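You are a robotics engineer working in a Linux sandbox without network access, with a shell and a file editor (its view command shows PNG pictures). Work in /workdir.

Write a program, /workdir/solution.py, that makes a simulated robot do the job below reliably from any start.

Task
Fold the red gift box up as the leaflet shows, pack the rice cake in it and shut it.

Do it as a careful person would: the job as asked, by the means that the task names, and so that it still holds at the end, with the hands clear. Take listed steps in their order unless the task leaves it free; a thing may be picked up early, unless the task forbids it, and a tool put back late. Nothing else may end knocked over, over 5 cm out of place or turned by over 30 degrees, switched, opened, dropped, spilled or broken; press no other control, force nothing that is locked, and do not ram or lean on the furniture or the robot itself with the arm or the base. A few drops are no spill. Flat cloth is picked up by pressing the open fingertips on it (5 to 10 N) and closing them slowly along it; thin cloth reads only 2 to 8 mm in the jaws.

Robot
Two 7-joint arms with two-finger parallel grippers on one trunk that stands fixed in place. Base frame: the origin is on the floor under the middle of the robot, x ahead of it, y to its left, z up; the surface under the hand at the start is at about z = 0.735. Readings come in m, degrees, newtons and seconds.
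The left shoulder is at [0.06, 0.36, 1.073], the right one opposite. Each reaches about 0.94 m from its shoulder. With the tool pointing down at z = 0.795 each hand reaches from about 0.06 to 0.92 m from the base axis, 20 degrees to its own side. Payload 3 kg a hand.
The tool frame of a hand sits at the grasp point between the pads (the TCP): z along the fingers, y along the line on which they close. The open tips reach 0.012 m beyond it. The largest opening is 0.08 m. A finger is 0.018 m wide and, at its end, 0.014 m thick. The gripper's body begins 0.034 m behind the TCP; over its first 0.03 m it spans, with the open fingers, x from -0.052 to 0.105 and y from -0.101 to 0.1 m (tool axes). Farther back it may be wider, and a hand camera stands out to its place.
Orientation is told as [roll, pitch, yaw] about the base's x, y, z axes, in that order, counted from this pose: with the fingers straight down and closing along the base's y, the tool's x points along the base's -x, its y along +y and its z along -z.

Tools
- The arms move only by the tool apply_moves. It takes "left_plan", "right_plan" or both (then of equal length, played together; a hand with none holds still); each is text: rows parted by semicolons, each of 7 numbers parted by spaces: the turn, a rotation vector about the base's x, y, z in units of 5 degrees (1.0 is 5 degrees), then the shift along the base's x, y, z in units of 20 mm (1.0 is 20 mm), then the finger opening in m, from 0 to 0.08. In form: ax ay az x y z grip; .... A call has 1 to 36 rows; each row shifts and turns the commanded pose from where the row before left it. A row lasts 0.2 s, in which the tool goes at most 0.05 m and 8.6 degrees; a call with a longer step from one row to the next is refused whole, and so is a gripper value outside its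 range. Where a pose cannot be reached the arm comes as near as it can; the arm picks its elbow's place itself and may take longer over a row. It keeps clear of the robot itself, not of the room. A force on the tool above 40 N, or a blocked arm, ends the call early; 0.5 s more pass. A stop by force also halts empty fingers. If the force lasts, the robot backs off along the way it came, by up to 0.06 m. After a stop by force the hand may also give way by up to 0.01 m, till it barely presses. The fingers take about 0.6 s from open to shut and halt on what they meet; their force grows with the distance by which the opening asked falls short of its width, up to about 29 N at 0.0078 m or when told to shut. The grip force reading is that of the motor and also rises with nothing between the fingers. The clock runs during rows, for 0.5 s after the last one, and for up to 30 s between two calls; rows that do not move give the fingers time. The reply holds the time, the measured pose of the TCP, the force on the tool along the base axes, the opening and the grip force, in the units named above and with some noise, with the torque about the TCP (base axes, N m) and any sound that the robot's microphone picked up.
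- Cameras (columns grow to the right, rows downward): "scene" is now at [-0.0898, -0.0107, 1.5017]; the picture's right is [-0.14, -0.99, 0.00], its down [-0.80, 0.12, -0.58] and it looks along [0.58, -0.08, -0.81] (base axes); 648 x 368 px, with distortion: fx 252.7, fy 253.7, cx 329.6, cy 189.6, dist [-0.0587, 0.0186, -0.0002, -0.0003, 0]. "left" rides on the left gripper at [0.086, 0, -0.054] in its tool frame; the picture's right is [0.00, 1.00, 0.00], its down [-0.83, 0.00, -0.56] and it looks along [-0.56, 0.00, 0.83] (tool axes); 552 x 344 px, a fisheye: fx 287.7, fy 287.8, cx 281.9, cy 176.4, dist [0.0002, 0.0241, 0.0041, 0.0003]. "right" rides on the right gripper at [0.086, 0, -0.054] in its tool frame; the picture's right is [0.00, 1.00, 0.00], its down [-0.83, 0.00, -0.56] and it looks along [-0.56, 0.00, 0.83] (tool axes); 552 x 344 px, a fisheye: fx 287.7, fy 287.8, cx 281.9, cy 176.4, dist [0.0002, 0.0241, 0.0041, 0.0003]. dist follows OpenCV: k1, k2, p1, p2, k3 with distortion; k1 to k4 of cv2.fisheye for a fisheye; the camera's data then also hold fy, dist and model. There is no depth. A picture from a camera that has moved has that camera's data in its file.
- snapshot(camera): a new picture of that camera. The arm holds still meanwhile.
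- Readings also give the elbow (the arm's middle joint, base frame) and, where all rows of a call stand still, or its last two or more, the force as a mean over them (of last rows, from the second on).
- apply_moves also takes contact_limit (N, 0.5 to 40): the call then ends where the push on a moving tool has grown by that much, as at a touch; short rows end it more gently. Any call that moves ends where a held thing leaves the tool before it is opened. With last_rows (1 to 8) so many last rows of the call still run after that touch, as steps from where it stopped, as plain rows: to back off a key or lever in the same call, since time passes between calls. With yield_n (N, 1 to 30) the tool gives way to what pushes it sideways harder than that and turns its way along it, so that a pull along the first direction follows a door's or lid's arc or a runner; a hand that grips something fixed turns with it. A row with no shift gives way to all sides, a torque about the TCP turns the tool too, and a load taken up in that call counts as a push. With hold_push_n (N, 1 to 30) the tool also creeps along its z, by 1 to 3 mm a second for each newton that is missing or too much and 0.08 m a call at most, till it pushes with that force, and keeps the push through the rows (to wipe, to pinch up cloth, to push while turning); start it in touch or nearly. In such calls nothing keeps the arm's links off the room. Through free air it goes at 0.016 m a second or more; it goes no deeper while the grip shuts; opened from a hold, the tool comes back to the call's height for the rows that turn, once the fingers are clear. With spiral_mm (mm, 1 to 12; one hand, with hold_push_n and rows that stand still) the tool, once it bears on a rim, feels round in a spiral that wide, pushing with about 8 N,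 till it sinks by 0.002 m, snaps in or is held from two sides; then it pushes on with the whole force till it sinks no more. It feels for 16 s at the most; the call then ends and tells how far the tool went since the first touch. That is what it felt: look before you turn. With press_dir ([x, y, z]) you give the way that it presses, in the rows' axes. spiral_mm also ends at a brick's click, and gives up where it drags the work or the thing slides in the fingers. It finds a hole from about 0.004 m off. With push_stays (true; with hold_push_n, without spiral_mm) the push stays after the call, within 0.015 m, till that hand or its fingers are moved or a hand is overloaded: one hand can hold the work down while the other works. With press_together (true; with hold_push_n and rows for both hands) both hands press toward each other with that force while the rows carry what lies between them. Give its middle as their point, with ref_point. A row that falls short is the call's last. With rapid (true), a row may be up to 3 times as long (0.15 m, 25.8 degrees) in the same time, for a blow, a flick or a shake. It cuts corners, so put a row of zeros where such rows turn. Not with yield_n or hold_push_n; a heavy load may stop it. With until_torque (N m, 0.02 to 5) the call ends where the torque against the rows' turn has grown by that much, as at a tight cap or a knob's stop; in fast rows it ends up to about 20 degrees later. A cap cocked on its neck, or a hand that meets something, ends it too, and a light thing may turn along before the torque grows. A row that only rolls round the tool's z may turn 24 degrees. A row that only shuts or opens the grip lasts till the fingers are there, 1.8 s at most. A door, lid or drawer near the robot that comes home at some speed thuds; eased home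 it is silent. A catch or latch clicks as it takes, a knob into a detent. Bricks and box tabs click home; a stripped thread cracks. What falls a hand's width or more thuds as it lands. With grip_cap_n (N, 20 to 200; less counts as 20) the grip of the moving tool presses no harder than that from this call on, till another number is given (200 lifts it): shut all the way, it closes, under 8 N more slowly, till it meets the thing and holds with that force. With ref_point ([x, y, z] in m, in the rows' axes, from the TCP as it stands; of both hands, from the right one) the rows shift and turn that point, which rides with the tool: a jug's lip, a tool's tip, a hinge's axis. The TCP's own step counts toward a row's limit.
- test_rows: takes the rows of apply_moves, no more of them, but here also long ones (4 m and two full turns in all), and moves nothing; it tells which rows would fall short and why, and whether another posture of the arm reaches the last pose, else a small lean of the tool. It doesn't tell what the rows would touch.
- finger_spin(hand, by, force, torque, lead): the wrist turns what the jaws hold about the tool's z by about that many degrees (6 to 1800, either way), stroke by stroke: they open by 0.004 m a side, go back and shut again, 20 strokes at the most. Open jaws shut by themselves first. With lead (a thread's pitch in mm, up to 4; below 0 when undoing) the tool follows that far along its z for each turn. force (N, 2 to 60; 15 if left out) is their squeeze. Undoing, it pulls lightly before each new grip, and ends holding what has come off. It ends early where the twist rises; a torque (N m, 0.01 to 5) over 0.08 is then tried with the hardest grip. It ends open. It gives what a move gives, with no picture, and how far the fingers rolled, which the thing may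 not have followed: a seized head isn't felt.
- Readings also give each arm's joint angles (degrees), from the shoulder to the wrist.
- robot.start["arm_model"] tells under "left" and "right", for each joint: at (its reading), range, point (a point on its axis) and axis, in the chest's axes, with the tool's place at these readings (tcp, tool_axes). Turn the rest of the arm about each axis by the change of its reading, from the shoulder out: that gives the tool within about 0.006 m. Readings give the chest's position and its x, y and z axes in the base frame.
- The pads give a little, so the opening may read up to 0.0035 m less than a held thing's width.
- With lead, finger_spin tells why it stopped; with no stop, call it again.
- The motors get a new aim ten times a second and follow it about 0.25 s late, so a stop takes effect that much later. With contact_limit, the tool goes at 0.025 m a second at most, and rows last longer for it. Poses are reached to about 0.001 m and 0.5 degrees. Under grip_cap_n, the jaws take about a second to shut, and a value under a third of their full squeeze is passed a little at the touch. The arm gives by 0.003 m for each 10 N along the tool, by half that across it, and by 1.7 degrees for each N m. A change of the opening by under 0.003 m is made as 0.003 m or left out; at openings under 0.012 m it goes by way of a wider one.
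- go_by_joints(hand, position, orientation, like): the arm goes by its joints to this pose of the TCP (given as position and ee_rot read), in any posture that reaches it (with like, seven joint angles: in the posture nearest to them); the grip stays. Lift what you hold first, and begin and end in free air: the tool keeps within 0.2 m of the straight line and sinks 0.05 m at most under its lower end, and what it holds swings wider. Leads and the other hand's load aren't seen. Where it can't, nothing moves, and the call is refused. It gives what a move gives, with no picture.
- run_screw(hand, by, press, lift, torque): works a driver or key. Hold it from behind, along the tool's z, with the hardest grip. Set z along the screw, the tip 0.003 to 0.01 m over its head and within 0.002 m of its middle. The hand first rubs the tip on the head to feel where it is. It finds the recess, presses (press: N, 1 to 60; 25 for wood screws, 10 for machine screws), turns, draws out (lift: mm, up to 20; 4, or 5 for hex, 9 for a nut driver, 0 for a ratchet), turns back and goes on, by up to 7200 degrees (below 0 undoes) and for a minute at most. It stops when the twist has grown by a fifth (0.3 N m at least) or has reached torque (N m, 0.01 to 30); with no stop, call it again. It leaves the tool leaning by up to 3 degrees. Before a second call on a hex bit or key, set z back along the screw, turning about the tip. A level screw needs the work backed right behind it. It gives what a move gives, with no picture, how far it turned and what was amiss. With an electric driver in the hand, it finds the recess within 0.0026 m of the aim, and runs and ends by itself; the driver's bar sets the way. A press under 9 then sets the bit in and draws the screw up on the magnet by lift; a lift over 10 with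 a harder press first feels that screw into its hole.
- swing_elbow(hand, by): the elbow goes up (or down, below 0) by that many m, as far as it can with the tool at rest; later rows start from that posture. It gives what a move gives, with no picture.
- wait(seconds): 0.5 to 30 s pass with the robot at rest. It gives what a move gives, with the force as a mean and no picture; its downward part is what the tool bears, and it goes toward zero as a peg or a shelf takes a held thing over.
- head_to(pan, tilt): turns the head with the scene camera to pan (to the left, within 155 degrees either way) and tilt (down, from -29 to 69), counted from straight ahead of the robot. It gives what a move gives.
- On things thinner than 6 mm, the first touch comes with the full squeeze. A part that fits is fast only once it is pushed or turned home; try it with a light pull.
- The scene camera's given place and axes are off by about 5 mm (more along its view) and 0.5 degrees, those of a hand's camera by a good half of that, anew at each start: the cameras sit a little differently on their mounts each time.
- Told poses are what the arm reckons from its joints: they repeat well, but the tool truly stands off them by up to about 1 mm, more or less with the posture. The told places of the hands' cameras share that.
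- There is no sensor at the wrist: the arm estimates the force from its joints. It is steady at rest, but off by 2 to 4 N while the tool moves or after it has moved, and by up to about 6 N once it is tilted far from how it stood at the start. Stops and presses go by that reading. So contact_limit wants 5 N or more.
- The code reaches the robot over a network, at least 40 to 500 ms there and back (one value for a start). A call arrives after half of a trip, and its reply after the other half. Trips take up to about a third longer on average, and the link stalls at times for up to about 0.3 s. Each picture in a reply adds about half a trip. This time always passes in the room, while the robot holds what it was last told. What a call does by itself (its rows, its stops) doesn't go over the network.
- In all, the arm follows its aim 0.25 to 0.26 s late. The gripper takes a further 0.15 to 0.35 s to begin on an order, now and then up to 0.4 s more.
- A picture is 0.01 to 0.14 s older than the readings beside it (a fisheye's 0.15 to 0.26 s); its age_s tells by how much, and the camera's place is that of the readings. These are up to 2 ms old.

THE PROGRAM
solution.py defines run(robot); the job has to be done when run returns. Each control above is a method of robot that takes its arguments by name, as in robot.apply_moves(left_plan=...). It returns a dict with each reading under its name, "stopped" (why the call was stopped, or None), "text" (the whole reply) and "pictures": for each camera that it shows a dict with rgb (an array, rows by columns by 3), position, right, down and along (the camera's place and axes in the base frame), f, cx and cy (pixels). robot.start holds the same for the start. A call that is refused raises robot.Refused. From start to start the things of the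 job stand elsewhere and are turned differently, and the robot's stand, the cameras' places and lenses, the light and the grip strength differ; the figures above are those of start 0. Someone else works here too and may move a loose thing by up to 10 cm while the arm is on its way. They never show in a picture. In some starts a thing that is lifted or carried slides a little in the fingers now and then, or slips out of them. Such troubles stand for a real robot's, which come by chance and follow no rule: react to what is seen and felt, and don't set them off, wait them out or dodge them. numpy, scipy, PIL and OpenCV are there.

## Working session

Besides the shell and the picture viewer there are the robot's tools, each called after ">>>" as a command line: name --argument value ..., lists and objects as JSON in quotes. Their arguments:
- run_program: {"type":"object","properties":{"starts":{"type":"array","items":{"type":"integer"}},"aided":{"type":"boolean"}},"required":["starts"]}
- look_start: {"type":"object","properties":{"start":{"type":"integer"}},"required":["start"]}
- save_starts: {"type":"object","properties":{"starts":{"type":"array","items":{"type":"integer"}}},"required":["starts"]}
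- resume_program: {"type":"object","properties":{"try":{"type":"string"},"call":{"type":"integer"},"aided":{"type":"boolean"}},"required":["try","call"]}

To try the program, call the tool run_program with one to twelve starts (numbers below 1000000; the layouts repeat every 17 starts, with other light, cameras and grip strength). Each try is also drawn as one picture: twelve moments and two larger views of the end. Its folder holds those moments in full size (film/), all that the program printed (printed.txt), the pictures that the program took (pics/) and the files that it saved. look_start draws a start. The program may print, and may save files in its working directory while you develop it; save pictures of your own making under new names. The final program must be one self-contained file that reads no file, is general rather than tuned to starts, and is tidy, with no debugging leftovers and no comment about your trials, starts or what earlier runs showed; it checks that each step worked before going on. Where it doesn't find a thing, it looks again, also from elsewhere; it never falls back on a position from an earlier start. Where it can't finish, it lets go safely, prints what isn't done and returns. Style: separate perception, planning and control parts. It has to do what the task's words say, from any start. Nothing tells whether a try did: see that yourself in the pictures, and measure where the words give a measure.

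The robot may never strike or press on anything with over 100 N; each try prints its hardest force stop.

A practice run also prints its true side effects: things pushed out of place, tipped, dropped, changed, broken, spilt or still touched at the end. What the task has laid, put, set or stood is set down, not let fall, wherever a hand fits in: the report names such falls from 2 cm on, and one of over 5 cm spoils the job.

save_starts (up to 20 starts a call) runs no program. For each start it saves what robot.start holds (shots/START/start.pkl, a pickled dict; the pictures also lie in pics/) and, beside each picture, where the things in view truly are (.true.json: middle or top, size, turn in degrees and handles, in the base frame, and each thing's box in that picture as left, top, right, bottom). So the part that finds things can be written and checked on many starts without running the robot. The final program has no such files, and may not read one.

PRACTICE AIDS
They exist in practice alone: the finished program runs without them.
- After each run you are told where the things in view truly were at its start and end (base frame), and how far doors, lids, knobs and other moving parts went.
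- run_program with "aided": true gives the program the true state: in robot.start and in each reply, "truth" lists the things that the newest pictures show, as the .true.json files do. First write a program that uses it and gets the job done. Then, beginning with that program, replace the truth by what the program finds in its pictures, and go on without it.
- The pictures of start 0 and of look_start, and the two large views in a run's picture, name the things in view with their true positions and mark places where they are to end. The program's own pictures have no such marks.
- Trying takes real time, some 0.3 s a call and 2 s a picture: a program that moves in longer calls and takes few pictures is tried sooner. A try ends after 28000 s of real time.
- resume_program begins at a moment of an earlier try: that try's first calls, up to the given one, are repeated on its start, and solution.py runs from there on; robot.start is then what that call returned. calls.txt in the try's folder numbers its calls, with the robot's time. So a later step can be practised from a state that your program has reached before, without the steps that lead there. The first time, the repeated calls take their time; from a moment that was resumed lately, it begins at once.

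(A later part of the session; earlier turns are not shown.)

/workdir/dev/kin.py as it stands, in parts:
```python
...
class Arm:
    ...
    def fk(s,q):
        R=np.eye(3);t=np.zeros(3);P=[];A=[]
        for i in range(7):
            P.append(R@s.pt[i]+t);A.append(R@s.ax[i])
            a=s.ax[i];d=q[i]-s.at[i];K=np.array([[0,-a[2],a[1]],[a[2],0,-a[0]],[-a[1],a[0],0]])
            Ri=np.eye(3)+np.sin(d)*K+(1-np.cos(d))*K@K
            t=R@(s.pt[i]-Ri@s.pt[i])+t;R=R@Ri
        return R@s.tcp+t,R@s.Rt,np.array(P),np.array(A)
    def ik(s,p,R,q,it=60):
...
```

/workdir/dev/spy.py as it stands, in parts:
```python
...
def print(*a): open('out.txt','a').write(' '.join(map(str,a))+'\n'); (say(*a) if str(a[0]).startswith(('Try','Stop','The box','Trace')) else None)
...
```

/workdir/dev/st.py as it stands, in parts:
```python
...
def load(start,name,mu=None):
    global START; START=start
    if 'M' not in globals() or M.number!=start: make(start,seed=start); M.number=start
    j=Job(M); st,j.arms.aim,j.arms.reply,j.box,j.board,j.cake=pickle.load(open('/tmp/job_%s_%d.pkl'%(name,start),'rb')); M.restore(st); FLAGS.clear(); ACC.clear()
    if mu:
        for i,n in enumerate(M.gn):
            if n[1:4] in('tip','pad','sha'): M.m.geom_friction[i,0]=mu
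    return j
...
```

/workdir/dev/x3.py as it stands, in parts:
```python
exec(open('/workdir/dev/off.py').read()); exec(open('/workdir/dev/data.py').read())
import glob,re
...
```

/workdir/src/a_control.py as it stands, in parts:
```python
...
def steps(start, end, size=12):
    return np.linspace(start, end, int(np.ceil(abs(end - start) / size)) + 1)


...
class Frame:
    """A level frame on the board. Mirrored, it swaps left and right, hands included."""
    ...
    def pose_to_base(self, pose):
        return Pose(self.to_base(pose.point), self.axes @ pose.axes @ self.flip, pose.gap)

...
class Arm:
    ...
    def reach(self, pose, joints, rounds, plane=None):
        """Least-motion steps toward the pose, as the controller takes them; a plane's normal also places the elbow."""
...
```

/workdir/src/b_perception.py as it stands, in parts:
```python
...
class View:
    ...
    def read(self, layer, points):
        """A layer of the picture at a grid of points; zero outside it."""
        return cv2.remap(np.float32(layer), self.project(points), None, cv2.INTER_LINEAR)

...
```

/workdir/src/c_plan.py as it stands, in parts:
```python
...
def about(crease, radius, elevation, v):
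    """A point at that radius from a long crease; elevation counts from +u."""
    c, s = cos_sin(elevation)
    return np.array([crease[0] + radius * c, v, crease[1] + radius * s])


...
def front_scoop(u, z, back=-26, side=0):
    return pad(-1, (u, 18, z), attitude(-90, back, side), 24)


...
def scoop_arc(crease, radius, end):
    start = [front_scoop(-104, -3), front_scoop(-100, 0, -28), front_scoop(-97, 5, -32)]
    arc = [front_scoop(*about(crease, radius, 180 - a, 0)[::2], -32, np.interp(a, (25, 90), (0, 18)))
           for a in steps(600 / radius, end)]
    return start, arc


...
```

View /workdir/runs/053_start207/film/06_35s.png

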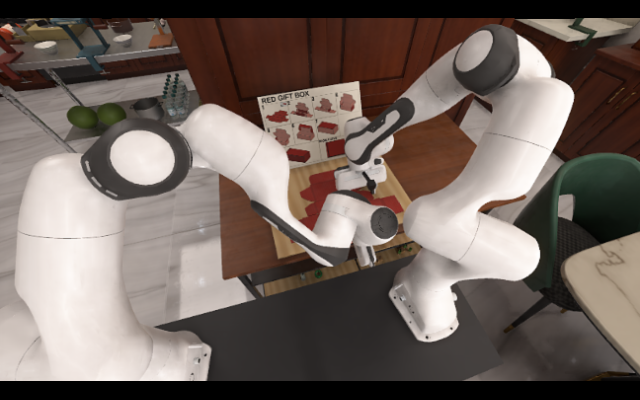

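```bash
cd /workdir; cat dev/model.py | head -220; cat dev/off.py
```

```text
"""Rough offline model (own measurements) of the blank and two floating hands, with the robot's call interface."""
import numpy as np, mujoco, pickle, json, cv2, copy
from scipy.spatial.transform import Rotation as Rot
from scipy.spatial import ConvexHull
import sys; sys.path.insert(0,'/workdir/dev')
from kin import Arm
R0=np.diag([-1.,1,-1])
def V(a): return ' '.join('%.6f'%v for v in np.ravel(a))
def prism(poly,z0,z1): return [(x,y,z) for x,y in poly for z in (z0,z1)]
def rectp(u0,u1,v0,v1): return [(u0,v0),(u1,v0),(u1,v1),(u0,v1)]
def panels():
    P={'floor':(None,None,None,rectp(-46.5,46.5,-98.3,98.3),0)}
    P['F']=('floor',(-46.5,0),(0,1),rectp(-105,-46.5,-95,95),190)
    P['B']=('floor',(46.5,0),(0,-1),rectp(46.5,105.3,-95,95),190)
    P['Lid']=('B',(105.3,0),(0,-1),rectp(105.3,195.1,-87,87),174)
    t=[(195.1,82),(225,82),(234,80),(241,75),(245.5,67),(247,59)]
    P['T']=('Lid',(195.1,0),(0,-1),t+[(u,-v) for u,v in t],164)
    for n,s in (('l',1),('r',-1)):
        ear=[(49.5,95),(49.5,132),(52.5,135),(86.5,135),(102.8,111),(102.8,95)]
        P[n+'fe']=('F',(-76,95*s),(s,0),[(-u,v*s) for u,v in ear],55)
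        P[n+'be']=('B',(76,95*s),(s,0),[(u,v*s) for u,v in ear],55)
        P[n+'w']=('Lid',(150,87*s),(s,0),[(u,v*s) for u,v in [(108,87),(110,99),(116,110),(125,120),(136,128),(148,134),(170,134),(187,87)]],79)
        P[n+'o']=('floor',(0,98.3*s),(s,0),[(u,v*s) for u,v in [(-46,98.3),(46,98.3),(47.3,157.4),(-47.3,157.4)]],93)
        P[n+'t']=(n+'o',(0,157.4*s),(s,0),rectp(-45.5,45.5,157.4*s,164.2*s),86)
        P[n+'i']=(n+'t',(0,164.2*s),(s,0),[(u,v*s) for u,v in [(-43,164.2),(43,164.2),(40.5,221.5),(-40.5,221.5)]],86)
    return P
LONG={'F':'front wall','B':'back wall','Lid':'lid','T':'tuck flap'}
for n,w in (('l','left'),('r','right')):
    LONG.update({n+'fe':w+' front ear',n+'be':w+' back ear',n+'w':w+' lid wing',n+'o':w+' outer wall',n+'t':w+' wall top',n+'i':w+' inner wall'})
def cyl(r,z0,z1,n=12): return [(r*np.cos(a),r*np.sin(a),z) for a in np.arange(n)*2*np.pi/n for z in (z0,z1)]
def boxv(x,y,z): return [(a,b,c) for a in x for b in y for c in z]
HAND={'body':boxv((-17,17),(-97,97),(-34,))+boxv((-20,20),(-101,101),(-39,))+boxv((-21,21),(-97,97),(-95,))+cyl(32,-93,-107),
      'black':boxv((-52,-28),(-17,17),(-48,-88)),
      'cam':[(96+a*0.83-c*0.56*0,b,-60+c) for a,b,c in boxv((-12,12),(-11,11),(-13,15))],
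      'stalk':boxv((25,),(-4.5,4.5),(-86,-95))+boxv((88,),(-4.5,4.5),(-60,-69)),
      'l7':cyl(44,-107,-250)}
def finger(s):
    tip=[(x,y*s,z) for x,z in [(-9,-6),(9,-6),(-9,8.5),(9,8.5),(-8,11),(8,11),(-5.5,12.2),(5.5,12.2)] for y in (1.2,14 if z<9 else 13)]
    sh=boxv((-9,9),(7*s,14*s),(-3.5,))+boxv((-10.5,10.5),(11*s,24.5*s),(-21,))+boxv((-10.5,10.5),(11*s,25.5*s),(-34,))
    return {'tip':tip,'shank':sh,'pad':boxv((-8.5,8.5),(0,6*s),(-6,11.6))}
class Refused(Exception): pass
class Model:
    Refused=Refused
    def __init__(s,start=0,mu=0.45,my=1.5,seed=0,noise=0.0,arms=True,imp="0.95 0.99",heavy=3,ref=0.005,muf=float(__import__('os').environ.get('MUF',1.0)),place=None):
        s.rng=np.random.default_rng(seed); s.noise=noise; s.use_arms=arms
        D=pickle.load(open('/workdir/shots/%d/start.pkl'%start,'rb')); th={}
        for c in ('scene','left','right'):
            for t in json.load(open('/workdir/shots/%d/pics/000_%s.true.json'%(start,c)))['things']: th[t['name']]=t
        b=th['red gift box']; s.O=np.array([*b['centre'][:2],0.744]); s.yaw=b['yaw']+90; ck=th['rice cake']
        if place:
            rel=Rot.from_euler('z',-s.yaw,degrees=True).apply(np.array(ck['centre'])-s.O); dy=place[2]-s.yaw; s.O=np.array([place[0]/1000,place[1]/1000,0.744]); s.yaw=place[2]
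            if len(place)>3: rel[:2]=np.array(place[3:5])/1000; ck['yaw']=place[5]-dy
            ck={**ck,'centre':list(s.O+Rot.from_euler('z',s.yaw,degrees=True).apply(rel)),'yaw':ck['yaw']+dy}
        s.P=P=panels(); s.mesh={}
        def mesh(n,v): s.mesh[n]=np.array(v,float)/1000; return n
        def body(n):
            par,piv,ax,poly,w=P[n]; o=np.array(piv if piv else (0,0),float); po=np.array(P[par][1] if par and P[par][1] else (0,0),float)
            mesh(n,prism(np.array(poly)-o,-1.4,1.4))
            if par: x='<body gravcomp="GC" name="%s" pos="%s 0"><joint name="%s" axis="%s 0" range="-140 140" armature="2e-6" damping="%g" frictionloss="%g"/>'%(n,V((o-po)/1000),n,V(ax),w*2e-5,w*my*1e-3*0.06)
            else: x='<body gravcomp="GC" name="floor" pos="%s" euler="0 0 %g"><freejoint/>'%(V(s.O+[0,0,0.0014]),s.yaw)
            x+='<geom name="%s" type="mesh" mesh="%s" density="DENS" contype="1" conaffinity="7" friction="MUC 0.003 0.0001"/>'%(n,n)
            return x+''.join(body(k) for k in P if P[k][0]==n)+'</body>'
        X=body('floor'); act=''; eq=''
        for h in ('left','right'):
            c=h[0].upper()
            X+='<body name="%s" gravcomp="1"><inertial pos="0 0 0" mass="2" diaginertia=".02 .02 .02"/>'%h
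            for i,a in enumerate(np.eye(3)):
                X+='<joint name="%s%d" type="slide" axis="%s" damping="130"/>'%(c,i,V(a)); act+='<position joint="%s%d" kp="3000"/>'%(c,i)
            for i,a in enumerate(np.eye(3)[::-1]):
                X+='<joint name="%s%d" axis="%s" damping="1.6"/>'%(c,i+3,V(a)); act+='<position joint="%s%d" kp="34"/>'%(c,i+3)
            X+='<body name="%stool" quat="0 0 1 0" gravcomp="1">'%c
            for k,v in HAND.items(): X+='<geom name="%s" type="mesh" mesh="%s" mass="0.001" contype="2" conaffinity="4"/>'%(c+k,mesh(c+k,v))
            for sg,nm in ((1,'+'),(-1,'-')):
                X+='<body name="%sf%s" gravcomp="1"><joint name="%sf%s" type="slide" axis="0 %d 0" range="0 0.04" damping="40" armature="0.2"/>'%(c,nm,c,nm,sg)
                for k,v in finger(sg).items(): X+='<geom name="%s" type="mesh" mesh="%s" mass="0.01" contype="2" conaffinity="4" condim="4" friction="%g 0.003 0.0001"/>'%(c+k+nm,mesh(c+k+nm,v),muf)
                X+='</body>'
            X+='</body></body>'; act+='<position joint="%sf+" kp="15000" forcerange="-64 64"/>'%c; eq+='<joint joint1="%sf+" joint2="%sf-" solref="0.004 1" solimp="0.99 0.999 0.001"/>'%(c,c)
        st={'board':boxv((-125,495),(-275,275),(-9,0)),'table':boxv((-165,560),(-700,600),(-40,-9)),'leaf':boxv((267,271),(-210,210),(0,))+boxv((458,462),(-210,210),(265,))}
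        X+='<body name="env" pos="%s" euler="0 0 %g">'%(V(s.O),s.yaw)+''.join('<geom name="%s" type="mesh" mesh="%s" contype="5" conaffinity="0" priority="1"/>'%(k,mesh(k,v)) for k,v in st.items())+'</body>'
        cake=[(x,23*k*np.cos(a),20.5*k*np.sin(a)) for x,k in ((-71,.55),(-62,1),(62,1),(71,.55)) for a in (np.arange(12)+.5)*np.pi/6]
        X+='<body name="cake" pos="%s" euler="0 0 %g"><freejoint/><geom name="cake" type="mesh" mesh="%s" mass="0.28" contype="1" conaffinity="1"/><geom name="core" type="mesh" mesh="%s" mass="0.001" contype="4" conaffinity="0"/></body>'%(V(np.array(ck['centre'])+[0,0,.002]),ck['yaw'],mesh('cake',cake),mesh('core',boxv((-70,70),(-18.5,18.5),(-9,9))+boxv((-70,70),(-8,8),(-19,19))))
        xml='<mujoco><option timestep="0.002" integrator="implicitfast" cone="elliptic" impratio="10"/><default><geom friction="%g 0.003 0.0001" solref="0.004 1" solimp="%s 0.001"/><joint solreflimit="0.004 1" solreffriction="0.004 1" solimpfriction="0.99 0.999 0.001"/></default><asset>%s</asset><worldbody>%s</worldbody><equality>%s</equality><actuator>%s</actuator></mujoco>'%(mu,imp,''.join('<mesh name="%s" vertex="%s"/>'%(k,V(v)) for k,v in s.mesh.items()),X,eq,act)
        xml=xml.replace('MUC',__import__('os').environ.get('MUC','0.6')).replace('GC',str(1-1/heavy)).replace('DENS',str(165*heavy)).replace('0.0001" solref="0.004 1"','0.0001" solref="%g 1"'%ref)
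        import re
        for k,v in s.mesh.items():
            if k in('floor','F','B','Lid','lo','ro','lt','rt','board','table') or 'pad' in k:
                xml=xml.replace('type="mesh" mesh="%s"'%k,'type="box" pos="%s" size="%s"'%(V((v.max(0)+v.min(0))/2),V(np.ptp(v,axis=0)/2)))
        s.m=m=mujoco.MjModel.from_xml_string(xml); s.d=d=mujoco.MjData(m)
        s.names=[k for k in P if k!='floor']; s.jid=np.array([m.joint(k).id for k in s.names]); s.qa=m.jnt_qposadr[s.jid]
        s.My=np.array([P[k][4] for k in s.names])*my*1e-3; s.mx=np.zeros(len(s.names)); s.mn=s.mx.copy(); s.creep=s.mx.copy(); s.latched=set()
        s.cmd={}; s.gap={}; s.arm={}; s.q={}; s.off={}; s.aim={}
        for i,h in enumerate(('left','right')):
            s.cmd[h]=(np.array(D[h+'_position']),Rot.from_euler('xyz',D[h+'_ee_rot'],degrees=True).as_matrix()); s.gap[h]=0.08; s.off[h]=np.zeros(3)
            c=s.coords(h,*s.cmd[h],np.zeros(6)); a=m.jnt_qposadr[m.joint(h[0].upper()+'0').id]; d.qpos[a:a+6]=c; d.qpos[a+6:a+8]=0.04
            d.ctrl[7*i:7*i+7]=[*c,0.04]; s.arm[h]=Arm(h); s.q[h]=np.radians(D[h+'_joint angles'])
        s.gn=[m.geom(i).name for i in range(m.ngeom)]; s.log={}; s.frames=[]; s.heard=[]; s.notes=[]
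        s.tris={k:(v,ConvexHull(v).simplices) for k,v in s.mesh.items()}
        s.advance(0.5); s.start=s.reply(None); s.start['arm_model']=D['arm_model']; s.start['chest position']=D['chest position']; s.start['chest axes']=D['chest axes']
    def coords(s,h,p,R,prev):
        e=Rot.from_matrix(R).as_euler('ZYX'); e[0]+=np.round((prev[3]-e[0])/2/np.pi)*2*np.pi
        return np.r_[p+s.off[h],e]
    def creases(s,dt):
        th=np.degrees(s.d.qpos[s.qa]); s.mx=np.maximum(s.mx,np.abs(th)); r=s.creep
        r=np.where(th>11,np.maximum(r,np.minimum(0.55*(th-11),71)),r); r=np.where(th<-11,np.minimum(r,0.55*(th+11)),r)
        r=np.where(r>0,np.minimum(r,th+21),np.maximum(r,np.minimum(th-21,0))); s.creep=r; rest=r.copy()
        d0=np.maximum(11,0.5*(0.45*s.mx+6)); dl=np.abs(th-r)+1e-3
        k=s.My*np.tanh(dl/d0)/np.radians(dl)
        for n in 'lr':
            ix=[s.names.index(n+c) for c in 'oti']
            if n not in s.latched and abs(th[ix[0]]-90)<10 and th[ix[1]]+th[ix[2]]>177: s.latched.add(n); s.heard.append('click')
            if n in s.latched: rest[ix]=90; k[ix]=3
        for w in 'FB':
            j=s.m.joint(w); s.m.dof_frictionloss[j.dofadr[0]]=(0.017+0.02*len(s.latched)); a=th[s.names.index(w)]
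            if s.latched and a>70: rest[s.names.index(w)]=87; k[s.names.index(w)]=1.5*len(s.latched)
            lock=any(th[s.names.index(n+'o')]>85 and th[s.names.index(n+'t')]>70 for n in 'lr')
            s.m.jnt_range[j.id,0]=np.radians(78 if lock and a>75.5 else -140)
        s.m.qpos_spring[s.qa]=np.radians(rest); s.m.jnt_stiffness[s.jid]=k
    def force(s,h):
        i=0 if h=='left' else 7; a=s.m.jnt_qposadr[s.m.joint(h[0].upper()+'0').id]; v=s.m.jnt_dofadr[s.m.joint(h[0].upper()+'0').id]
        return s.d.qfrc_constraint[v:v+3].copy()
    def advance(s,t,path=None,limit=None):
        d=s.d; f6=np.zeros(6); n=int(round(t/0.02)); f0={h:s.force(h) for h in s.cmd}
        for j in range(n):
            if path:
                for i,h in enumerate(('left','right')):
                    if h in path:
                        a,b,g=path[h]; d.ctrl[7*i:7*i+6]=a+(b-a)*(j+1)/n; s.gap[h]=g
            for i,h in enumerate(('left','right')):
                g=s.gap[h]/2 if s.gap[h]>0 else -0.005; d.ctrl[7*i+6]+=np.clip(g-d.ctrl[7*i+6],-0.0013,0.0013)
            s.creases(0.02); mujoco.mj_step(s.m,d,10)
            tot={}
            for k in range(d.ncon):
                a,b=sorted((s.gn[d.contact.geom1[k]].replace('pad','tip'),s.gn[d.contact.geom2[k]].replace('pad','tip')))
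                if 'board' in (a,b) and (a in s.P or b in s.P or 'cake' in (a,b)) or (a,b)==('cake','table'): continue
                mujoco.mj_contactForce(s.m,d,k,f6); tot[a+'/'+b]=tot.get(a+'/'+b,0)+f6[0]
            for k,v in tot.items(): s.log[k]=max(s.log.get(k,0),v)
            for h in s.cmd:
                f=s.force(h)
                if path and np.linalg.norm(f)>40 and np.linalg.norm(f0[h])<=40: return 'force on the tool passed its limit (%s hand)'%h
                if path and limit and h in path and np.linalg.norm(f-f0[h])>limit: return 'contact (%s hand)'%h
    def pose(s,h):
        b=s.d.body(h); return b.xpos-s.off[h],b.xmat.reshape(3,3).copy()
    def capsules(s,h):
        p,R,P,A=s.arm[h].fk(s.q[h]); w=P[4]; top=p-R[:,2]*0.207
        return [(P[0],P[2],.07),(P[2],P[3],.07),(P[3],P[3]+(w-P[3])*.45,.065),(P[3]+(w-P[3])*.45+A[5]*.05,w+A[5]*.07,.045),(w-A[5]*.0,w+A[5]*.08,.052),(w,top,.052),(top-R[:,2]*.01,p-R[:,2]*.14,.046)]
    def track(s):
        for h in s.cmd:
            if not s.use_arms: continue
            a=s.arm[h]; p,R=s.cmd[h]; q=s.q[h]
            q,e=a.ik(p,R@R0,q,30); s.q[h]=q
            if e>1e-3: s.log['!reach'+h[0]]=max(s.log.get('!reach'+h[0],0),e*1000)
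            mg=np.degrees(np.minimum(q-a.rng[:,0],a.rng[:,1]-q))
            if mg.min()<3: s.log['!q%d%s'%(mg.argmin()+1,h[0])]=1
        G=[[s.m.geom(c+k).id for k in ['body','black','cam','l7','shank+','shank-']] for c in 'LR']
        if np.linalg.norm(s.cmd['left'][0]-s.cmd['right'][0])<0.45:
            dist,i,j=min((mujoco.mj_geomDistance(s.m,s.d,i,j,0.03,None),i,j) for i in G[0] for j in G[1])
            if dist<0.012 and dist!=0: k='!'+s.gn[i]+'/'+s.gn[j]; s.log[k]=min(s.log.get(k,99),dist*1000)
        if s.use_arms:
            t=np.linspace(0,1,7)[:,None]; S=[]
            for h in s.cmd:
                C=s.capsules(h); S.append((np.vstack([a+(b-a)*t for a,b,r in C]),np.repeat([r for a,b,r in C],7)))
            dist=(np.linalg.norm(S[0][0][:,None]-S[1][0][None],axis=2)-S[0][1][:,None]-S[1][1][None]).min()
            if dist<0.015: s.log['!arms']=min(s.log.get('!arms',99),dist*1000)
            B=Rot.from_euler('z',s.yaw,degrees=True).as_matrix()
            for h,(pts,r) in zip('lr',S):
                L=(pts-s.O)@B; e=np.clip((L[:,0]-.267)*.585+L[:,2]*.811,0,.327)
                dd=np.sqrt((L[:,0]-.267-e*.585)**2+(L[:,2]-e*.811)**2+np.clip(np.abs(L[:,1])-.21,0,None)**2)-r
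                if dd.min()<0.012: s.log['!leaf'+h]=min(s.log.get('!leaf'+h,99),dd.min()*1000)
    def apply_moves(s,left_plan=None,right_plan=None,contact_limit=None,**kw):
        s.log={}; s.heard=[]; rows={h:[np.array(r.split(),float) for r in p.split(';')] for h,p in (('left',left_plan),('right',right_plan)) if p}
        n=len(next(iter(rows.values()))); assert n<=36 and all(len(r)==n for r in rows.values()); stop=None; k3=3 if kw.get('rapid') else 1
        for h in rows:
            for r in rows[h]:
                if np.linalg.norm(r[:3])*5>8.6*k3 or np.linalg.norm(r[3:6])*20>50*k3 or not 0<=r[6]<=0.08: raise Refused('step too long %s'%r)
        for k in range(n):
            path={}; T=0.2
            for h in rows:
                r=rows[h][k]; i=0 if h=='left' else 7; p,R=s.cmd[h]
                s.cmd[h]=(p+r[3:6]*.02,Rot.from_rotvec(r[:3]*5,degrees=True).as_matrix()@R)
                if s.noise: w=min(1,np.linalg.norm(r[3:6])*20/60); s.off[h]=s.off[h]*np.sqrt(1-w)+np.sqrt(w)*s.rng.normal(0,s.noise/1000,3)
                path[h]=(s.d.ctrl[i:i+6].copy(),s.coords(h,*s.cmd[h],s.d.ctrl[i:i+6]),r[6])
                if contact_limit: T=max(T,np.linalg.norm(r[3:6])*.02/.025)
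            if all(np.abs(rows[h][k][:6]).max()<1e-6 for h in rows): T=max([T]+[abs(rows[h][k][6]-s.gap[h])/.13+.1 for h in rows])
            stop=s.advance(T,path,contact_limit)
            if stop:
                stop='stopped in row %d: %s'%(k+1,stop)
                for h in rows:
                    i=0 if h=='left' else 7; s.cmd[h]=s.pose(h); s.d.ctrl[i:i+6]=s.coords(h,*s.cmd[h],s.d.ctrl[i:i+6])
                break
            s.track()
            if s.film: s.frames.append(s.shapes())
        s.advance(0.3); s.d.time+=0.5
        return s.reply(stop)
    film=False
    def go_by_joints(s,hand,position,orientation,like):
        s.log={}; a=s.arm[hand]; q0=s.q[hand]; i=0 if hand=='left' else 7
        q1,e=a.ik(np.array(position),Rot.from_euler('xyz',orientation,degrees=True).as_matrix()@R0,np.radians(like))
        if e>1e-3: raise Refused('no posture')
        for w in np.linspace(0,1,13)[1:]:
            q=q0+w*(q1-q0); p,R,_,_=a.fk(q); s.cmd[hand]=(p,R@R0); s.q[hand]=q
            s.advance(0.2,{hand:(s.d.ctrl[i:i+6].copy(),s.coords(hand,*s.cmd[hand],s.d.ctrl[i:i+6]),s.gap[hand])}); s.track()
        s.advance(0.3); s.d.time+=0.6; s.log['HOP'+hand[0]]=1
        return s.reply(None)
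    def swing_elbow(s,hand,by):
        s.log={}; a=s.arm[hand]; q=s.q[hand]; p,R=s.cmd[hand]; z0=a.fk(q)[2][3,2]
        for _ in range(300):
            pp,RR,P,A=a.fk(q); J=np.vstack([np.cross(A,pp-P).T,A.T]); n=np.linalg.svd(J)[2][-1]; dz=(np.cross(A[:3],P[3]-P[:3])[:,2]*n[:3]).sum(); need=z0+by-P[3,2]
            if abs(need)<1e-3: break
            q=a.ik(p,R@R0,q+n*np.clip(need/dz,-.03,.03))[0]
        s.q[hand]=q; s.track(); s.advance(0.1); s.d.time+=1.4; s.log['HS'+hand[0]]=1
        return s.reply(None)
    def wait(s,seconds): s.log={}; s.advance(seconds); return s.reply(None)
    def snapshot(s,camera): s.log={}; s.d.time+=0.1; r=s.reply(None); r['pictures']={camera:{'rgb':np.zeros((4,4,3),np.uint8)}}; return r
    def head_to(s,**k): s.d.time+=1; return s.reply(None)
    def reply(s,stop):
        r={'stopped':stop,'time_s':s.d.time,'pictures':{}}
        for i,h in enumerate(('left','right')):
            p,R=s.pose(h); a=s.m.jnt_qposadr[s.m.joint(h[0].upper()+'f+').id]
            r.update({h+'_position':p.tolist(),h+'_ee_rot':Rot.from_matrix(R).as_euler('xyz',degrees=True).tolist(),h+'_force':s.force(h).tolist(),h+'_finger_gap':float(s.d.qpos[a:a+2].sum()),h+'_grip_force':abs(s.d.actuator_force[7*i+6])/2,h+'_joint angles':np.degrees(s.q[h]).tolist()})
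        T=[]
import sys,time,pickle,os; sys.path.insert(0,'/workdir/dev')
from model import Model,LONG
import numpy as np
np.set_printoptions(precision=0,suppress=True,linewidth=200)
for f in sorted(os.listdir('/workdir/src')):
    if f.endswith('.py'): exec(compile(open('/workdir/src/'+f).read(),f,'exec'))
SH={'red gift box '+v:k for k,v in LONG.items()}
def truth_frame(reply):
    b=[t for t in reply['truth'] if t['name']=='red gift box'][0]
    return Frame((b['centre'][0]*1000,b['centre'][1]*1000,744),b['yaw']+90)
def angles(reply): return {SH[t['name']]:t['now'] for t in reply['truth'] if t['name'] in SH}
class T:
    def __init__(s,start,verbose=True,**kw):
        s.r=Model(start,**kw); s.a=Arms(s.r); s.f0=s.f=truth_frame(s.a.reply); s.pics=[]; s.verbose=verbose; s.start=start; s.flags={}; s.tot={}; s.errs=''
        def wrap(am):
            def w(**k):
                r=am(**k)
                for k,v in s.r.log.items(): s.acc[k]=(min if k[0]=='!' and 'reach' not in k else max)(s.acc.get(k,v),v)
                return r
            return w
        s.r.apply_moves=wrap(s.r.apply_moves); s.r.go_by_joints=wrap(s.r.go_by_joints); s.r.swing_elbow=wrap(s.r.swing_elbow); s.acc={}
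    def now(s,f): return s.a.aimed(f)
    def angles(s): return angles(s.a.reply)
    def cake(s): return [t for t in s.a.reply['truth'] if t['name']=='rice cake'][0]
    def loc(s): s.f=truth_frame(s.a.reply)
    def do(s,plan,*args,side=1,film=None,views=((90,8),(35,35)),each=False,**kw):
        f=s.f.mirrored(side); beats=plan(s.now(f),*args) if 'now' in plan.__code__.co_varnames[:1] else plan(*args)
        cuts=list(range(len(beats)+1)) if each is True else [0,*(each or []),len(beats)]
        for i,j in zip(cuts,cuts[1:]):
            bs=beats[i:j]
            was=s.acc; A0=angles(s.a.reply); s.acc={}; s.r.film=bool(film); s.r.frames=[]; err=''
            try: s.a.play(f,bs,**{**kw,'later':beats[j:]+list(kw.get('later',[]))})
            except Trouble as e: err=' TROUBLE '+str(e)
            g=truth_frame(s.a.reply); A=angles(s.a.reply); s.errs+=' STOP'*bool(err); s.tot={k:max(s.tot.get(k,0),s.acc.get(k,0)) for k in {*s.tot,*s.acc}}
            s.flags[plan.__name__+str(side)]=' '.join('%s=%.0f'%kv for kv in sorted(s.acc.items()) if kv[0][0] in '!H')+err
            if s.verbose: print('%s%s t=%.0f d%s y%.1f t%d | %s | %s%s'%(plan.__name__,'.%d'%i if each else '',s.a.reply['time_s'],s.f.from_base(g.origin)[:2],g.yaw-s.f.yaw,s.a.reply['truth'][0]['tilt'],' '.join('%s=%.0f'%kv for kv in A.items() if abs(kv[1]-A0[kv[0]])>1.5),' '.join('%s=%.0f'%kv for kv in sorted(s.acc.items()) if kv[0][0] in '!H' or kv[1]>0.5 and (re.search('[LR](tip|sha|bod|bla|cam|sta|l7)|cake',kv[0]) or kv[1]>6) and not(kv[0] in was and abs(was[kv[0]]-kv[1])<5 and kv[1]>1)),err))
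            if film and s.r.frames:
                F=s.r.frames
                for k in (np.linspace(0,len(F)-1,film+1)[1:] if isinstance(film,int) else [min(k,len(F)-1) for k in film]):
                    im=np.vstack([s.r.view(F[int(k)],*v,W=330,H=260,scale=750) for v in views]); cv2.putText(im,'%s %d'%(plan.__name__[:12],k),(2,12),0,0.45,(0,0,0)); s.pics.append(im)
    def sheet(s,n=5,name='a'):
        P=s.pics+[s.pics[0]*0]*(-len(s.pics)%n); cv2.imwrite('/workdir/dev/%s.png'%name,np.vstack([np.hstack(P[i:i+n]) for i in range(0,len(P),n)])); s.pics=[]
    def save(s,n): pickle.dump((s.r.state(),s.a.aim,s.a.reply,s.f.origin,s.f.yaw),open('/tmp/st_%s_%d.pkl'%(n,s.start),'wb'))
    def load(s,n):
        st,s.a.aim,s.a.reply,o,y=pickle.load(open('/tmp/st_%s_%d.pkl'%(n,s.start),'rb')); s.r.restore(st); s.f=Frame(o,y)
    def snap(s,*c): pass
    def mu(s,m):
        for i,n in enumerate(s.r.gn):
            if n[1:4] in('tip','pad','sha'): s.r.m.geom_friction[i,0]=m
    def sweep(s,state,fn,keys,errs=((0,0),(3,0),(-3,0),(0,3),(0,-3)),mus=(0.6,1.5),watch=''):
        out=[]
        for m in mus:
            line=[]
            for e in errs:
                s.load(state); s.mu(m); f0=s.f; s.f=s.f.moved(*e); v=s.verbose; s.verbose=False; s.tot={}; s.errs=''; fn(); s.verbose=v
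                g=truth_frame(s.a.reply); A=angles(s.a.reply)
                big=max([(v,k) for k,v in s.tot.items() if k[0]!='!' and re.search(watch,k)] or [(0,'')])
                line.append('%s d%s t%d %s=%.0f%s'%(','.join('%.0f'%A[k] for k in keys.split()),f0.from_base(g.origin)[:2],s.a.reply['truth'][0]['tilt'],big[1],big[0],s.errs))
            print('  mu',m,' | '.join(line))
import re
```

```bash
cd /workdir; export OMP_NUM_THREADS=1 OPENBLAS_NUM_THREADS=1; cat > dev/x9.py <<'E'
import json,glob,re,numpy as np,sys
sys.path.insert(0,'/workdir/dev')
from kin import Arm
np.set_printoptions(precision=0,suppress=True,linewidth=200)
for s in range(17):
    th={}
    for c in ('scene','left','right'):
        for t in json.load(open('/workdir/shots/%d/pics/000_%s.true.json'%(s,c)))['things']: th[t['name']]=t
    b=th['red gift box']; print(s,np.array(b['centre'][:2])*1000,round(b['yaw']+90),end=' | ')
print()
for f in sorted(glob.glob('runs/0[345]*/log.jsonl')):
    for l in open(f):
        d=json.loads(l)
        if 'out of reach' in d.get('text',''):
            m=re.search(r'(\w+) hand out of reach.*',d['text']); h=m.group(1)
            print(f.split('/')[1],d['n'],h,m.group(0)[60:],np.array(d[h+'_position'])*1000,np.array(d[h+'_ee_rot']),np.array(d[h+'_joint angles']))
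E
python3 dev/x9.py | cut -c1-260 | grep -v "^053_start207 [23]"; cat dev/kin.py
```

```text
0 [ 386. -192.] 1 | 1 [425. -85.] -1 | 2 [370. -21.] 0 | 3 [ 409. -230.] 2 | 4 [ 376. -140.] 4 | 5 [ 464. -135.] 2 | 6 [ 434. -140.] -1 | 7 [ 617. -108.] 47 | 8 [ 432. -186.] -3 | 9 [ 431. -131.] -1 | 10 [ 385. -126.] 1 | 11 [ 421. -139.] 1 | 12 [ 437. -170.] 
030_start0 18 left w 5 (row 5: the arm would meet the other arm; short by 0.023 m and 0.0 degrees) [ 283. -159.  855.] [ 10. -10. -92.] [ 50.  21.  15. 131. -33.  17.   3.]
030_start1 21 left w 6 (row 6: joint 6, 7 at its end (1 is at the shoulder); short by 0.02 m and 5.0 degrees) [403.  62. 866.] [ 16.  -3. -73.] [  95.   37.  -61.  122. -141.  -33.  118.]
030_start16 21 left w 6 (row 6: joint 6, 7 at its end (1 is at the shoulder); short by 0.028 m and 7.0 degrees) [409.  69. 863.] [ 16.  -3. -71.] [  95.   38.  -62.  122. -140.  -33.  118.]
030_start2 41 right ow 24 (row 24: the arm would meet the other arm; short by 0.007 m and 0.0 degrees) [ 414. -150.  850.] [15.  0. -4.] [ 32.   4.   1. 156.  47.  17.  -8.]
030_start6 21 left w 4 (row 4: joint 6, 7 at its end (1 is at the shoulder); short by 0.006 m and 2.0 degrees) [387. -27. 842.] [ 22.  -3. -84.] [ 102.   48.  -60.  112. -137.  -32.  119.]
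034_start16 101 left w 1 [480.  73. 886.] [   7.  -52. -100.] [-61.  71.  70. 142. -54.  15. -52.]
034_start8 26 right ow 1 [ 376. -346.  839.] [  5.   3. -41.] [-110.   20.   96.  168.  -45.   20.   70.]
035_start1 33 right ow 1 [ 379. -241.  840.] [  5.   4. -40.] [-86.  46.  84. 161. -75.  41. 106.]
035_start10 32 right ow 1 [ 357. -285.  840.] [  5.   3. -36.] [-107.   17.  105.  171.  -39.   16.   72.]
035_start10 130 left w 1 [455.   9. 891.] [  1. -52. -92.] [ -42.   50.   78.  143.   46.    0. -118.]
035_start10 168 right ow 1 [ 368. -264.  858.] [  0. -22.  80.] [-104.   28.   94.  173.  -35.   11.  -55.]
035_start8 33 right ow 1 [ 376. -344.  840.] [  5.   3. -41.] [-113.   18.  100.  169.  -39.   18.   66.]
036_start0 37 right ow 23 (row 23: the arm can't take that pose from this posture; short by 0.02 m and 2.0 degrees) [ 391. -361.  824.] [-7.  0. 91.] [-60.   1.  54. 171. -19.   1. -79.]
036_start0 38 right ow 1 (row 1: joint 4 at its end (1 is at the shoulder); short by 0.019 m and 0.0 degrees) [ 391. -361.  825.] [-8.  0. 91.] [-60.   1.  55. 172. -18.   0. -79.]
036_start15 15 right ow 24 (row 24: the arm can't take that pose from this posture; short by 0.02 m and 2.0 degrees) [ 370. -303.  825.] [-7.  0. 92.] [ -72.   -5.   97.  171.   49.    3. -115.]
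036_start15 20 right ow 19 (row 19: the arm would meet the robot's body; short by 0.015 m and 1.0 degrees) [ 316. -296.  875.] [-2.  0. 91.] [ -42.  -91.   88.  174.   89.   90. -126.]
036_start15 25 right ow 21 (row 21: the arm would meet the robot's body; short by 0.016 m and 1.0 degrees) [ 314. -294.  874.] [-1.  0. 90.] [ -41.  -93.   89.  174.   90.   92. -125.]
036_start7 54 left w 3 (row 3: the arm is stretched; short by 0.017 m and 0.0 degrees) [772.  38. 817.] [ 0. 18. 48.] [  8.  85.  52.  26. -36.  84.  74.]
036_start7 63 left w 3 (row 3: the arm is stretched; short by 0.019 m and 0.0 degrees) [774.  41. 820.] [ 0. 18. 48.] [ 12.  82.  32.  26. -15.  82.  70.]
036_start7 71 left w 1 (row 1: the arm is stretched; short by 0.035 m and 0.0 degrees) [778.  49. 878.] [ 0. 18. 48.] [13. 72. 19. 33. -1. 83. 69.]
036_start7 72 left w 3 (row 3: the arm is stretched; short by 0.02 m and 0.0 degrees) [781.  54. 918.] [-0. 18. 48.] [13. 71. 19. 29. -1. 88. 69.]
036_start7 75 left w 2 (row 2: the arm is stretched; short by 0.02 m and 0.0 degrees) [781.  57. 937.] [-0. 18. 48.] [13. 69. 19. 29. -1. 89. 69.]
046_start117 19 left w 10 (row 10: the arm would meet the robot's body; short by 0.004 m and 0.0 degrees) [ 211. -117.  764.] [ 26.   0. -89.] [ 29.  41.  46. 130. -86.  52.  53.]
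053_start207 19 left w 6 (row 6: the arm would meet the other arm; short by 0.006 m and 1.0 degrees) [ 265. -215.  802.] [ 26.   0. -88.] [ 30.  49.  49. 111. -80.  59.  38.]
053_start207 41 left w 1 (row 1: the arm would meet the other arm; short by 0.019 m and 0.0 degrees) [ 264. -215.  802.] [ 25.   0. -88.] [ 30.  48.  49. 111. -80.  59.  38.]
053_start219 21 left w 9 (row 9: the arm would meet the robot's body; short by 0.004 m and 0.0 degrees) [ 210. -121.  767.] [ 26.  -0. -88.] [ 26.  43.  50. 129. -87.  54.  53.]
import numpy as np, pickle
from scipy.spatial.transform import Rotation as Rot
D=pickle.load(open('/workdir/shots/1/start.pkl','rb'))
CH=np.array(D['chest position'])
class Arm:
    def __init__(s,h):
        m=D['arm_model'][h]; s.h=h
        s.at=np.radians(m['at']); s.rng=np.radians(m['range']); s.pt=np.array(m['point'])+CH
        s.ax=np.array(m['axis']); s.ax/=np.linalg.norm(s.ax,axis=1)[:,None]
        s.tcp=np.array(m['tcp'])+CH; s.Rt=np.array(m['tool_axes']).T
    def fk(s,q):
        R=np.eye(3);t=np.zeros(3);P=[];A=[]
        for i in range(7):
            P.append(R@s.pt[i]+t);A.append(R@s.ax[i])
            a=s.ax[i];d=q[i]-s.at[i];K=np.array([[0,-a[2],a[1]],[a[2],0,-a[0]],[-a[1],a[0],0]])
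            Ri=np.eye(3)+np.sin(d)*K+(1-np.cos(d))*K@K
            t=R@(s.pt[i]-Ri@s.pt[i])+t;R=R@Ri
        return R@s.tcp+t,R@s.Rt,np.array(P),np.array(A)
    def ik(s,p,R,q,it=60):
        q=q.copy()
        for _ in range(it):
            pp,RR,P,A=s.fk(q)
            e=np.r_[p-pp,0.3*Rot.from_matrix(R@RR.T).as_rotvec()]
            if np.linalg.norm(e)<1e-5: break
            J=np.vstack([np.cross(A,pp-P).T,0.3*A.T])
            dq=J.T@np.linalg.solve(J@J.T+1e-5*np.eye(6),e)
            q=np.clip(q+dq*min(1,0.2/np.abs(dq).max()),s.rng[:,0],s.rng[:,1])
        return q,np.linalg.norm(e)
if __name__=='__main__':
    np.set_printoptions(precision=0,suppress=True,linewidth=200)
    R0=np.diag([-1.,1,-1]);a=Arm('right')
    ry=lambda d:Rot.from_euler('y',d,degrees=True).as_matrix()
    rz=lambda d:Rot.from_euler('z',d,degrees=True).as_matrix()
    for p in [(0.33,-0.11,0.76),(0.27,-0.25,0.76),(0.42,-0.2,0.76)]:
        q,_=a.ik(np.array(p),rz(90)@R0,a.at)
        print(p)
        for t in range(0,61,15):
            q,e=a.ik(np.array(p),ry(-t)@rz(90)@R0,q);print('  ',t,np.degrees(q),round(e,4))
```

```bash
cd /workdir; export OMP_NUM_THREADS=1 OPENBLAS_NUM_THREADS=1; python3 dev/x9.py | head -1 | cut -c240-; sed -n 5,22p runs/053_start219/out.txt | cut -c1-220;  cat > dev/x10.py <<'E'
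import json,sys,numpy as np
np.set_printoptions(precision=0,suppress=True,linewidth=200)
run,a,b=sys.argv[1],int(sys.argv[2]),int(sys.argv[3])
for l in open('runs/%s/log.jsonl'%run):
    d=json.loads(l)
    if a<=d['n']<=b and 'left_position' in d: print(d['n'],d['call'],*[x for h in('left','right') for x in (np.array(d[h+'_position'])*1000,np.array(d[h+'_joint angles']))])
E
python3 dev/x10.py 053_start219 14 36; echo; python3 dev/x10.py 046_start105 14 26; python3 dev/x10.py 046_start117 14 30
```

```text
1 | 12 [ 437. -170.] 2 | 13 [ 420. -109.] 1 | 14 [383. -75.] 1 | 15 [ 364. -133.] 2 | 16 [476. -72.] 3 | 
15 slide_forward+slide_forward+slide_forward t=24 d[-48.   1.] y0 t0 |  | l[1. 2. 0.] g76.2/0 r[ 1. -1. -1.] g75.8/0 
    look 18 0.6s guess[ 1. -1. -0.] got[ 1. -1. -0.]  
19 touch_blank t=31 d[-1.  1.] y0 t0 |  | l[-0.  3.  1.] g76.2/0 r[-2. -3. 18.] g75.8/0 
20 bear_down t=32 d[-0.  1.] y0 t0 |  | l[-0.  3.  1.] g76.2/0 r[-3. -4. 23.] g75.8/0 
21 ease_back_crease t=35 d[-0.  1.] y0 t0 |  | l[0. 1. 1.] g23.5/0 r[-3. -3. 22.] g75.8/0 left hand out of reach, approached as far as the arm can: row 9 (row 9: the arm would meet the robot's body; short by 0.004 m and 
22  t=36 d[-0.  1.] y0 t0 |  | l[0. 1. 1.] g23.5/0 r[-3. -3. 23.] g75.8/0 
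Trying to ease the back crease: a hand fell short.
23 draw_back t=37 d[-0.  1.] y0 t0 |  | l[ 1.  2. -3.] g23.5/0 r[-2. -3. 22.] g75.8/0 
    look 26 3.1s guess[ 0. -1. -0.] got[ 1. -0. -0.]  
27 touch_blank t=44 d[-1.  0.] y0 t0 |  | l[ 1.  1. -2.] g23.5/0 r[-4. -1. 19.] g75.8/0 
28 ease_back_crease t=50 d[2. 1.] y-1 t3 | B=3 | l[ 1.  1. -2.] g23.6/1 r[-0. -0. 18.] g75.8/0 
29 touch_blank t=52 d[1. 1.] y-1 t0 | B=11 | l[ 1.  1. -3.] g23.5/0 r[-5. -1. 21.] g75.8/0 
30 bear_down t=53 d[1. 1.] y-1 t0 |  | l[ 1.  1. -3.] g23.5/0 r[-5. -2. 26.] g75.8/0 
31 leave_front_edge t=55 d[1. 1.] y-1 t0 |  | l[ 1.  1. -1.] g23.5/0 r[-5. -2. 26.] g75.8/0 
    look 34 1.4s guess[ 2. -1.  1.] got[ 1. -0.  0.]  
35 fold_front_wall t=65 d[3. 1.] y-1 t0 | F=64 | l[ 2.  2. -2.] g23.5/0 r[ 1.  1. 23.] g75.8/0 
    look 38 1.6s guess[-1. -1.  1.] got[ 0. -1.  0.]  
40 hold_side_flap t=73 d[-0.  1.] y-0 t0 |  | l[ 0.  3. 15.] g45.4/0 r[ 0.  1. 25.] g75.8/0 HOP
15 apply_moves [400.  34. 906.] [-41.  34.  83. 139. -48.  48. -10.] [ 409. -298.  906.] [-103.   46.  104.  159.  -60.   53.  -40.]
19 apply_moves [399.  33. 906.] [-41.  34.  83. 139. -48.  48. -10.] [ 397. -228.  762.] [-41.  40.  52. 139. -33.  52.  40.]
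20 apply_moves [399.  34. 906.] [-41.  34.  83. 139. -48.  48. -10.] [ 397. -228.  762.] [-41.  40.  52. 139. -33.  52.  40.]
21 apply_moves [ 210. -121.  767.] [ 26.  43.  50. 129. -87.  54.  53.] [ 397. -228.  762.] [-41.  40.  52. 139. -33.  52.  40.]
22 apply_moves [ 210. -121.  767.] [ 26.  43.  50. 129. -87.  54.  53.] [ 397. -228.  762.] [-41.  40.  52. 139. -33.  52.  40.]
23 apply_moves [ 197. -121.  823.] [ 22.  34.  56. 132. -78.  54.  49.] [ 397. -228.  762.] [-41.  40.  52. 139. -33.  52.  40.]
27 apply_moves [ 197. -121.  823.] [ 22.  34.  56. 132. -78.  54.  49.] [ 396. -227.  762.] [-41.  40.  52. 139. -33.  52.  40.]
28 apply_moves [ 212. -120.  758.] [ 27.  44.  48. 129. -88.  55.  54.] [ 399. -227.  762.] [-41.  40.  52. 139. -33.  51.  40.]
29 apply_moves [ 213. -120.  758.] [ 27.  44.  48. 129. -88.  55.  54.] [ 339. -228.  762.] [-44.  36.  54. 149. -34.  46.  42.]
30 apply_moves [ 213. -120.  758.] [ 27.  44.  48. 129. -88.  55.  54.] [ 339. -228.  762.] [-44.  36.  54. 149. -34.  46.  42.]
31 apply_moves [ 193. -120.  811.] [ 24.  37.  56. 132. -80.  56.  50.] [ 339. -228.  762.] [-44.  36.  54. 149. -34.  46.  42.]
35 apply_moves [ 234. -115.  826.] [ 21.  30.  52. 137. -95.  47.  57.] [ 341. -228.  762.] [-44.  36.  54. 149. -33.  45.  42.]

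15 swing_elbow [460. -55. 957.] [-25.  54.  84. 116. -58.  70.  -7.] [ 460. -405.  956.] [-109.   59.  104.  148.  -62.   71.  -52.]
16 apply_moves [445. -63. 906.] [-21.  55.  78. 118. -62.  65.  -2.] [ 454. -393.  906.] [-106.   54.   96.  151.  -66.   61.  -51.]
20 apply_moves [444. -63. 906.] [-21.  55.  78. 118. -62.  66.  -2.] [ 442. -324.  762.] [-57.  48.  56. 132. -44.  64.  35.]
21 apply_moves [ 259. -217.  757.] [ 26.  61.  55. 108. -92.  66.  42.] [ 444. -324.  762.] [-57.  48.  56. 132. -45.  63.  35.]
22 apply_moves [ 259. -216.  757.] [ 26.  61.  55. 108. -92.  66.  42.] [ 385. -327.  762.] [-63.  44.  58. 143. -47.  58.  37.]
23 apply_moves [ 259. -216.  757.] [ 26.  61.  55. 108. -92.  66.  42.] [ 385. -326.  762.] [-63.  44.  58. 143. -47.  58.  37.]
24 apply_moves [ 239. -217.  811.] [ 24.  56.  60. 112. -87.  69.  41.] [ 385. -326.  762.] [-63.  44.  58. 143. -47.  58.  37.]
14 apply_moves [400.  35. 906.] [-41.  29.  83. 140. -44.  44. -14.] [ 409. -296.  906.] [-104.   42.  105.  159.  -57.   51.  -42.]
18 apply_moves [400.  35. 907.] [-41.  30.  83. 140. -44.  45. -14.] [ 398. -224.  761.] [-38.  38.  49. 139. -30.  51.  37.]
19 apply_moves [ 211. -117.  764.] [ 29.  41.  46. 130. -86.  52.  53.] [ 398. -224.  761.] [-38.  38.  49. 139. -30.  51.  37.]
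20 apply_moves [ 211. -117.  764.] [ 29.  41.  46. 130. -86.  52.  52.] [ 398. -224.  761.] [-38.  38.  49. 140. -30.  49.  38.]
21 apply_moves [ 198. -117.  820.] [ 24.  33.  54. 133. -77.  52.  48.] [ 398. -224.  761.] [-38.  38.  49. 140. -30.  49.  38.]
25 apply_moves [ 198. -117.  820.] [ 24.  33.  54. 133. -77.  52.  48.] [ 396. -226.  761.] [-38.  38.  49. 140. -29.  49.  37.]
26 apply_moves [ 198. -117.  820.] [ 24.  33.  54. 133. -77.  52.  48.] [ 396. -226.  761.] [-38.  37.  49. 140. -29.  49.  37.]
27 apply_moves [ 212. -118.  757.] [ 30.  42.  46. 129. -87.  52.  54.] [ 397. -226.  761.] [-37.  37.  49. 140. -29.  49.  37.]
28 apply_moves [ 213. -118.  757.] [ 30.  42.  46. 129. -87.  52.  54.] [ 337. -228.  762.] [-41.  33.  51. 150. -29.  43.  39.]
29 apply_moves [ 212. -117.  757.] [ 30.  42.  46. 129. -87.  52.  54.] [ 337. -228.  761.] [-40.  33.  51. 150. -29.  43.  39.]
30 apply_moves [ 192. -118.  810.] [ 27.  34.  52. 133. -78.  52.  50.] [ 337. -228.  761.] [-40.  33.  51. 150. -29.  44.  39.]
```

```bash
cd /workdir; export OMP_NUM_THREADS=1 OPENBLAS_NUM_THREADS=1; cat > dev/x11.py <<'E'
exec(open('/workdir/dev/off.py').read())
import json
from kin import Arm as K
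KL,KR=K('left'),K('right')
def seg(a,b,n=9): return a+(b-a)*np.linspace(0,1,n)[:,None]
def shoulder(q):
    p,R,P,A=KR.fk(np.radians(q)); S=P[1]; d=A[1]*np.sign(A[1][1])
    return np.vstack([seg(S-d*.07,S+d*.07),seg(S+d*.06,S+[0,0,-.15]+d*.01)]),.058
def wrist(q):
    p,R,P,A=KL.fk(q); w=P[4]; top=p-R[:,2]*0.207
    C=[(w,w+A[5]*.08,.052),(w,top,.052),(top-R[:,2]*.01,p-R[:,2]*.14,.046),(top,top-R[:,2]*.03,.046)]
    return np.vstack([seg(a,b) for a,b,r in C]),np.repeat([r for a,b,r in C],9)
def dist(ql,qr):
    a,ra=wrist(ql); b,rb=shoulder(qr); return (np.linalg.norm(a[:,None]-b[None],axis=2)-ra[:,None]-rb).min()*1000
QL=np.radians([30.3,48.6,49.2,110.7,-79.6,59.3,38.3]); QR=[-44,37.6,44.4,133.1,-31.6,56,25.6]
print('failing',dist(QL,QR))
def trace(name,poses,f,qr):
    q=QL; out=[]
    for p in poses:
        b=f.pose_to_base(p); q,e=KL.ik(b.point/1000,b.axes,q); out.append(dist(q,qr))
    print(name,np.array(out))
f=Frame((367,-230,744),2)
for q1 in (-30,-44,-57):
    qr=[q1]+QR[1:]
    s,a=scoop_arc(BACK,142,52); trace('ease %d'%q1,[front_scoop(-112,40),front_scoop(-112,6),front_scoop(-112,-3)]+s+a+[front_scoop(-130,-2),front_scoop(-130,50)],f,qr)
    s,a=scoop_arc(FRONT,50,132); trace('front',s+a+[front_scoop(-90,66,-32,10)],f,qr)
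    trace('new',[front_scoop(-112,40,-12,8),front_scoop(-112,6,-26)]+[front_scoop(*about(BACK,142,180-a,0)[::2],-32,np.interp(a,(4,15,50,90),(0,9,10,18))) for a in steps(600/142,52)]+[front_scoop(-126,-2,-22),front_scoop(-126,50,-12,8)],f,qr)
E
python3 dev/x11.py
```

```text
failing 16.1326824445217
ease -30 [13. 31. 33. 38. 36. 30. 29. 18. 14. 29. 54. 23. -1.]
front [ 38.  36.  30.  28.  27.  34.  44.  57.  73.  91. 103. 110. 117. 124.  42.]
new [68. 31. 29. 48. 44. 49. 63. 32. 56.]
ease -44 [14. 31. 34. 38. 36. 31. 30. 19. 14. 29. 53. 25.  3.]
front [ 38.  36.  31.  29.  28.  36.  46.  59.  75.  92. 104. 110. 117. 124.  46.]
new [67. 31. 30. 52. 47. 50. 63. 33. 56.]
ease -57 [20. 34. 37. 41. 39. 34. 33. 25. 20. 34. 57. 29. 11.]
front [ 41.  39.  34.  33.  32.  42.  53.  66.  81.  98. 110. 115. 121. 128.  54.]
new [71. 34. 34. 59. 54. 57. 68. 36. 60.]
```

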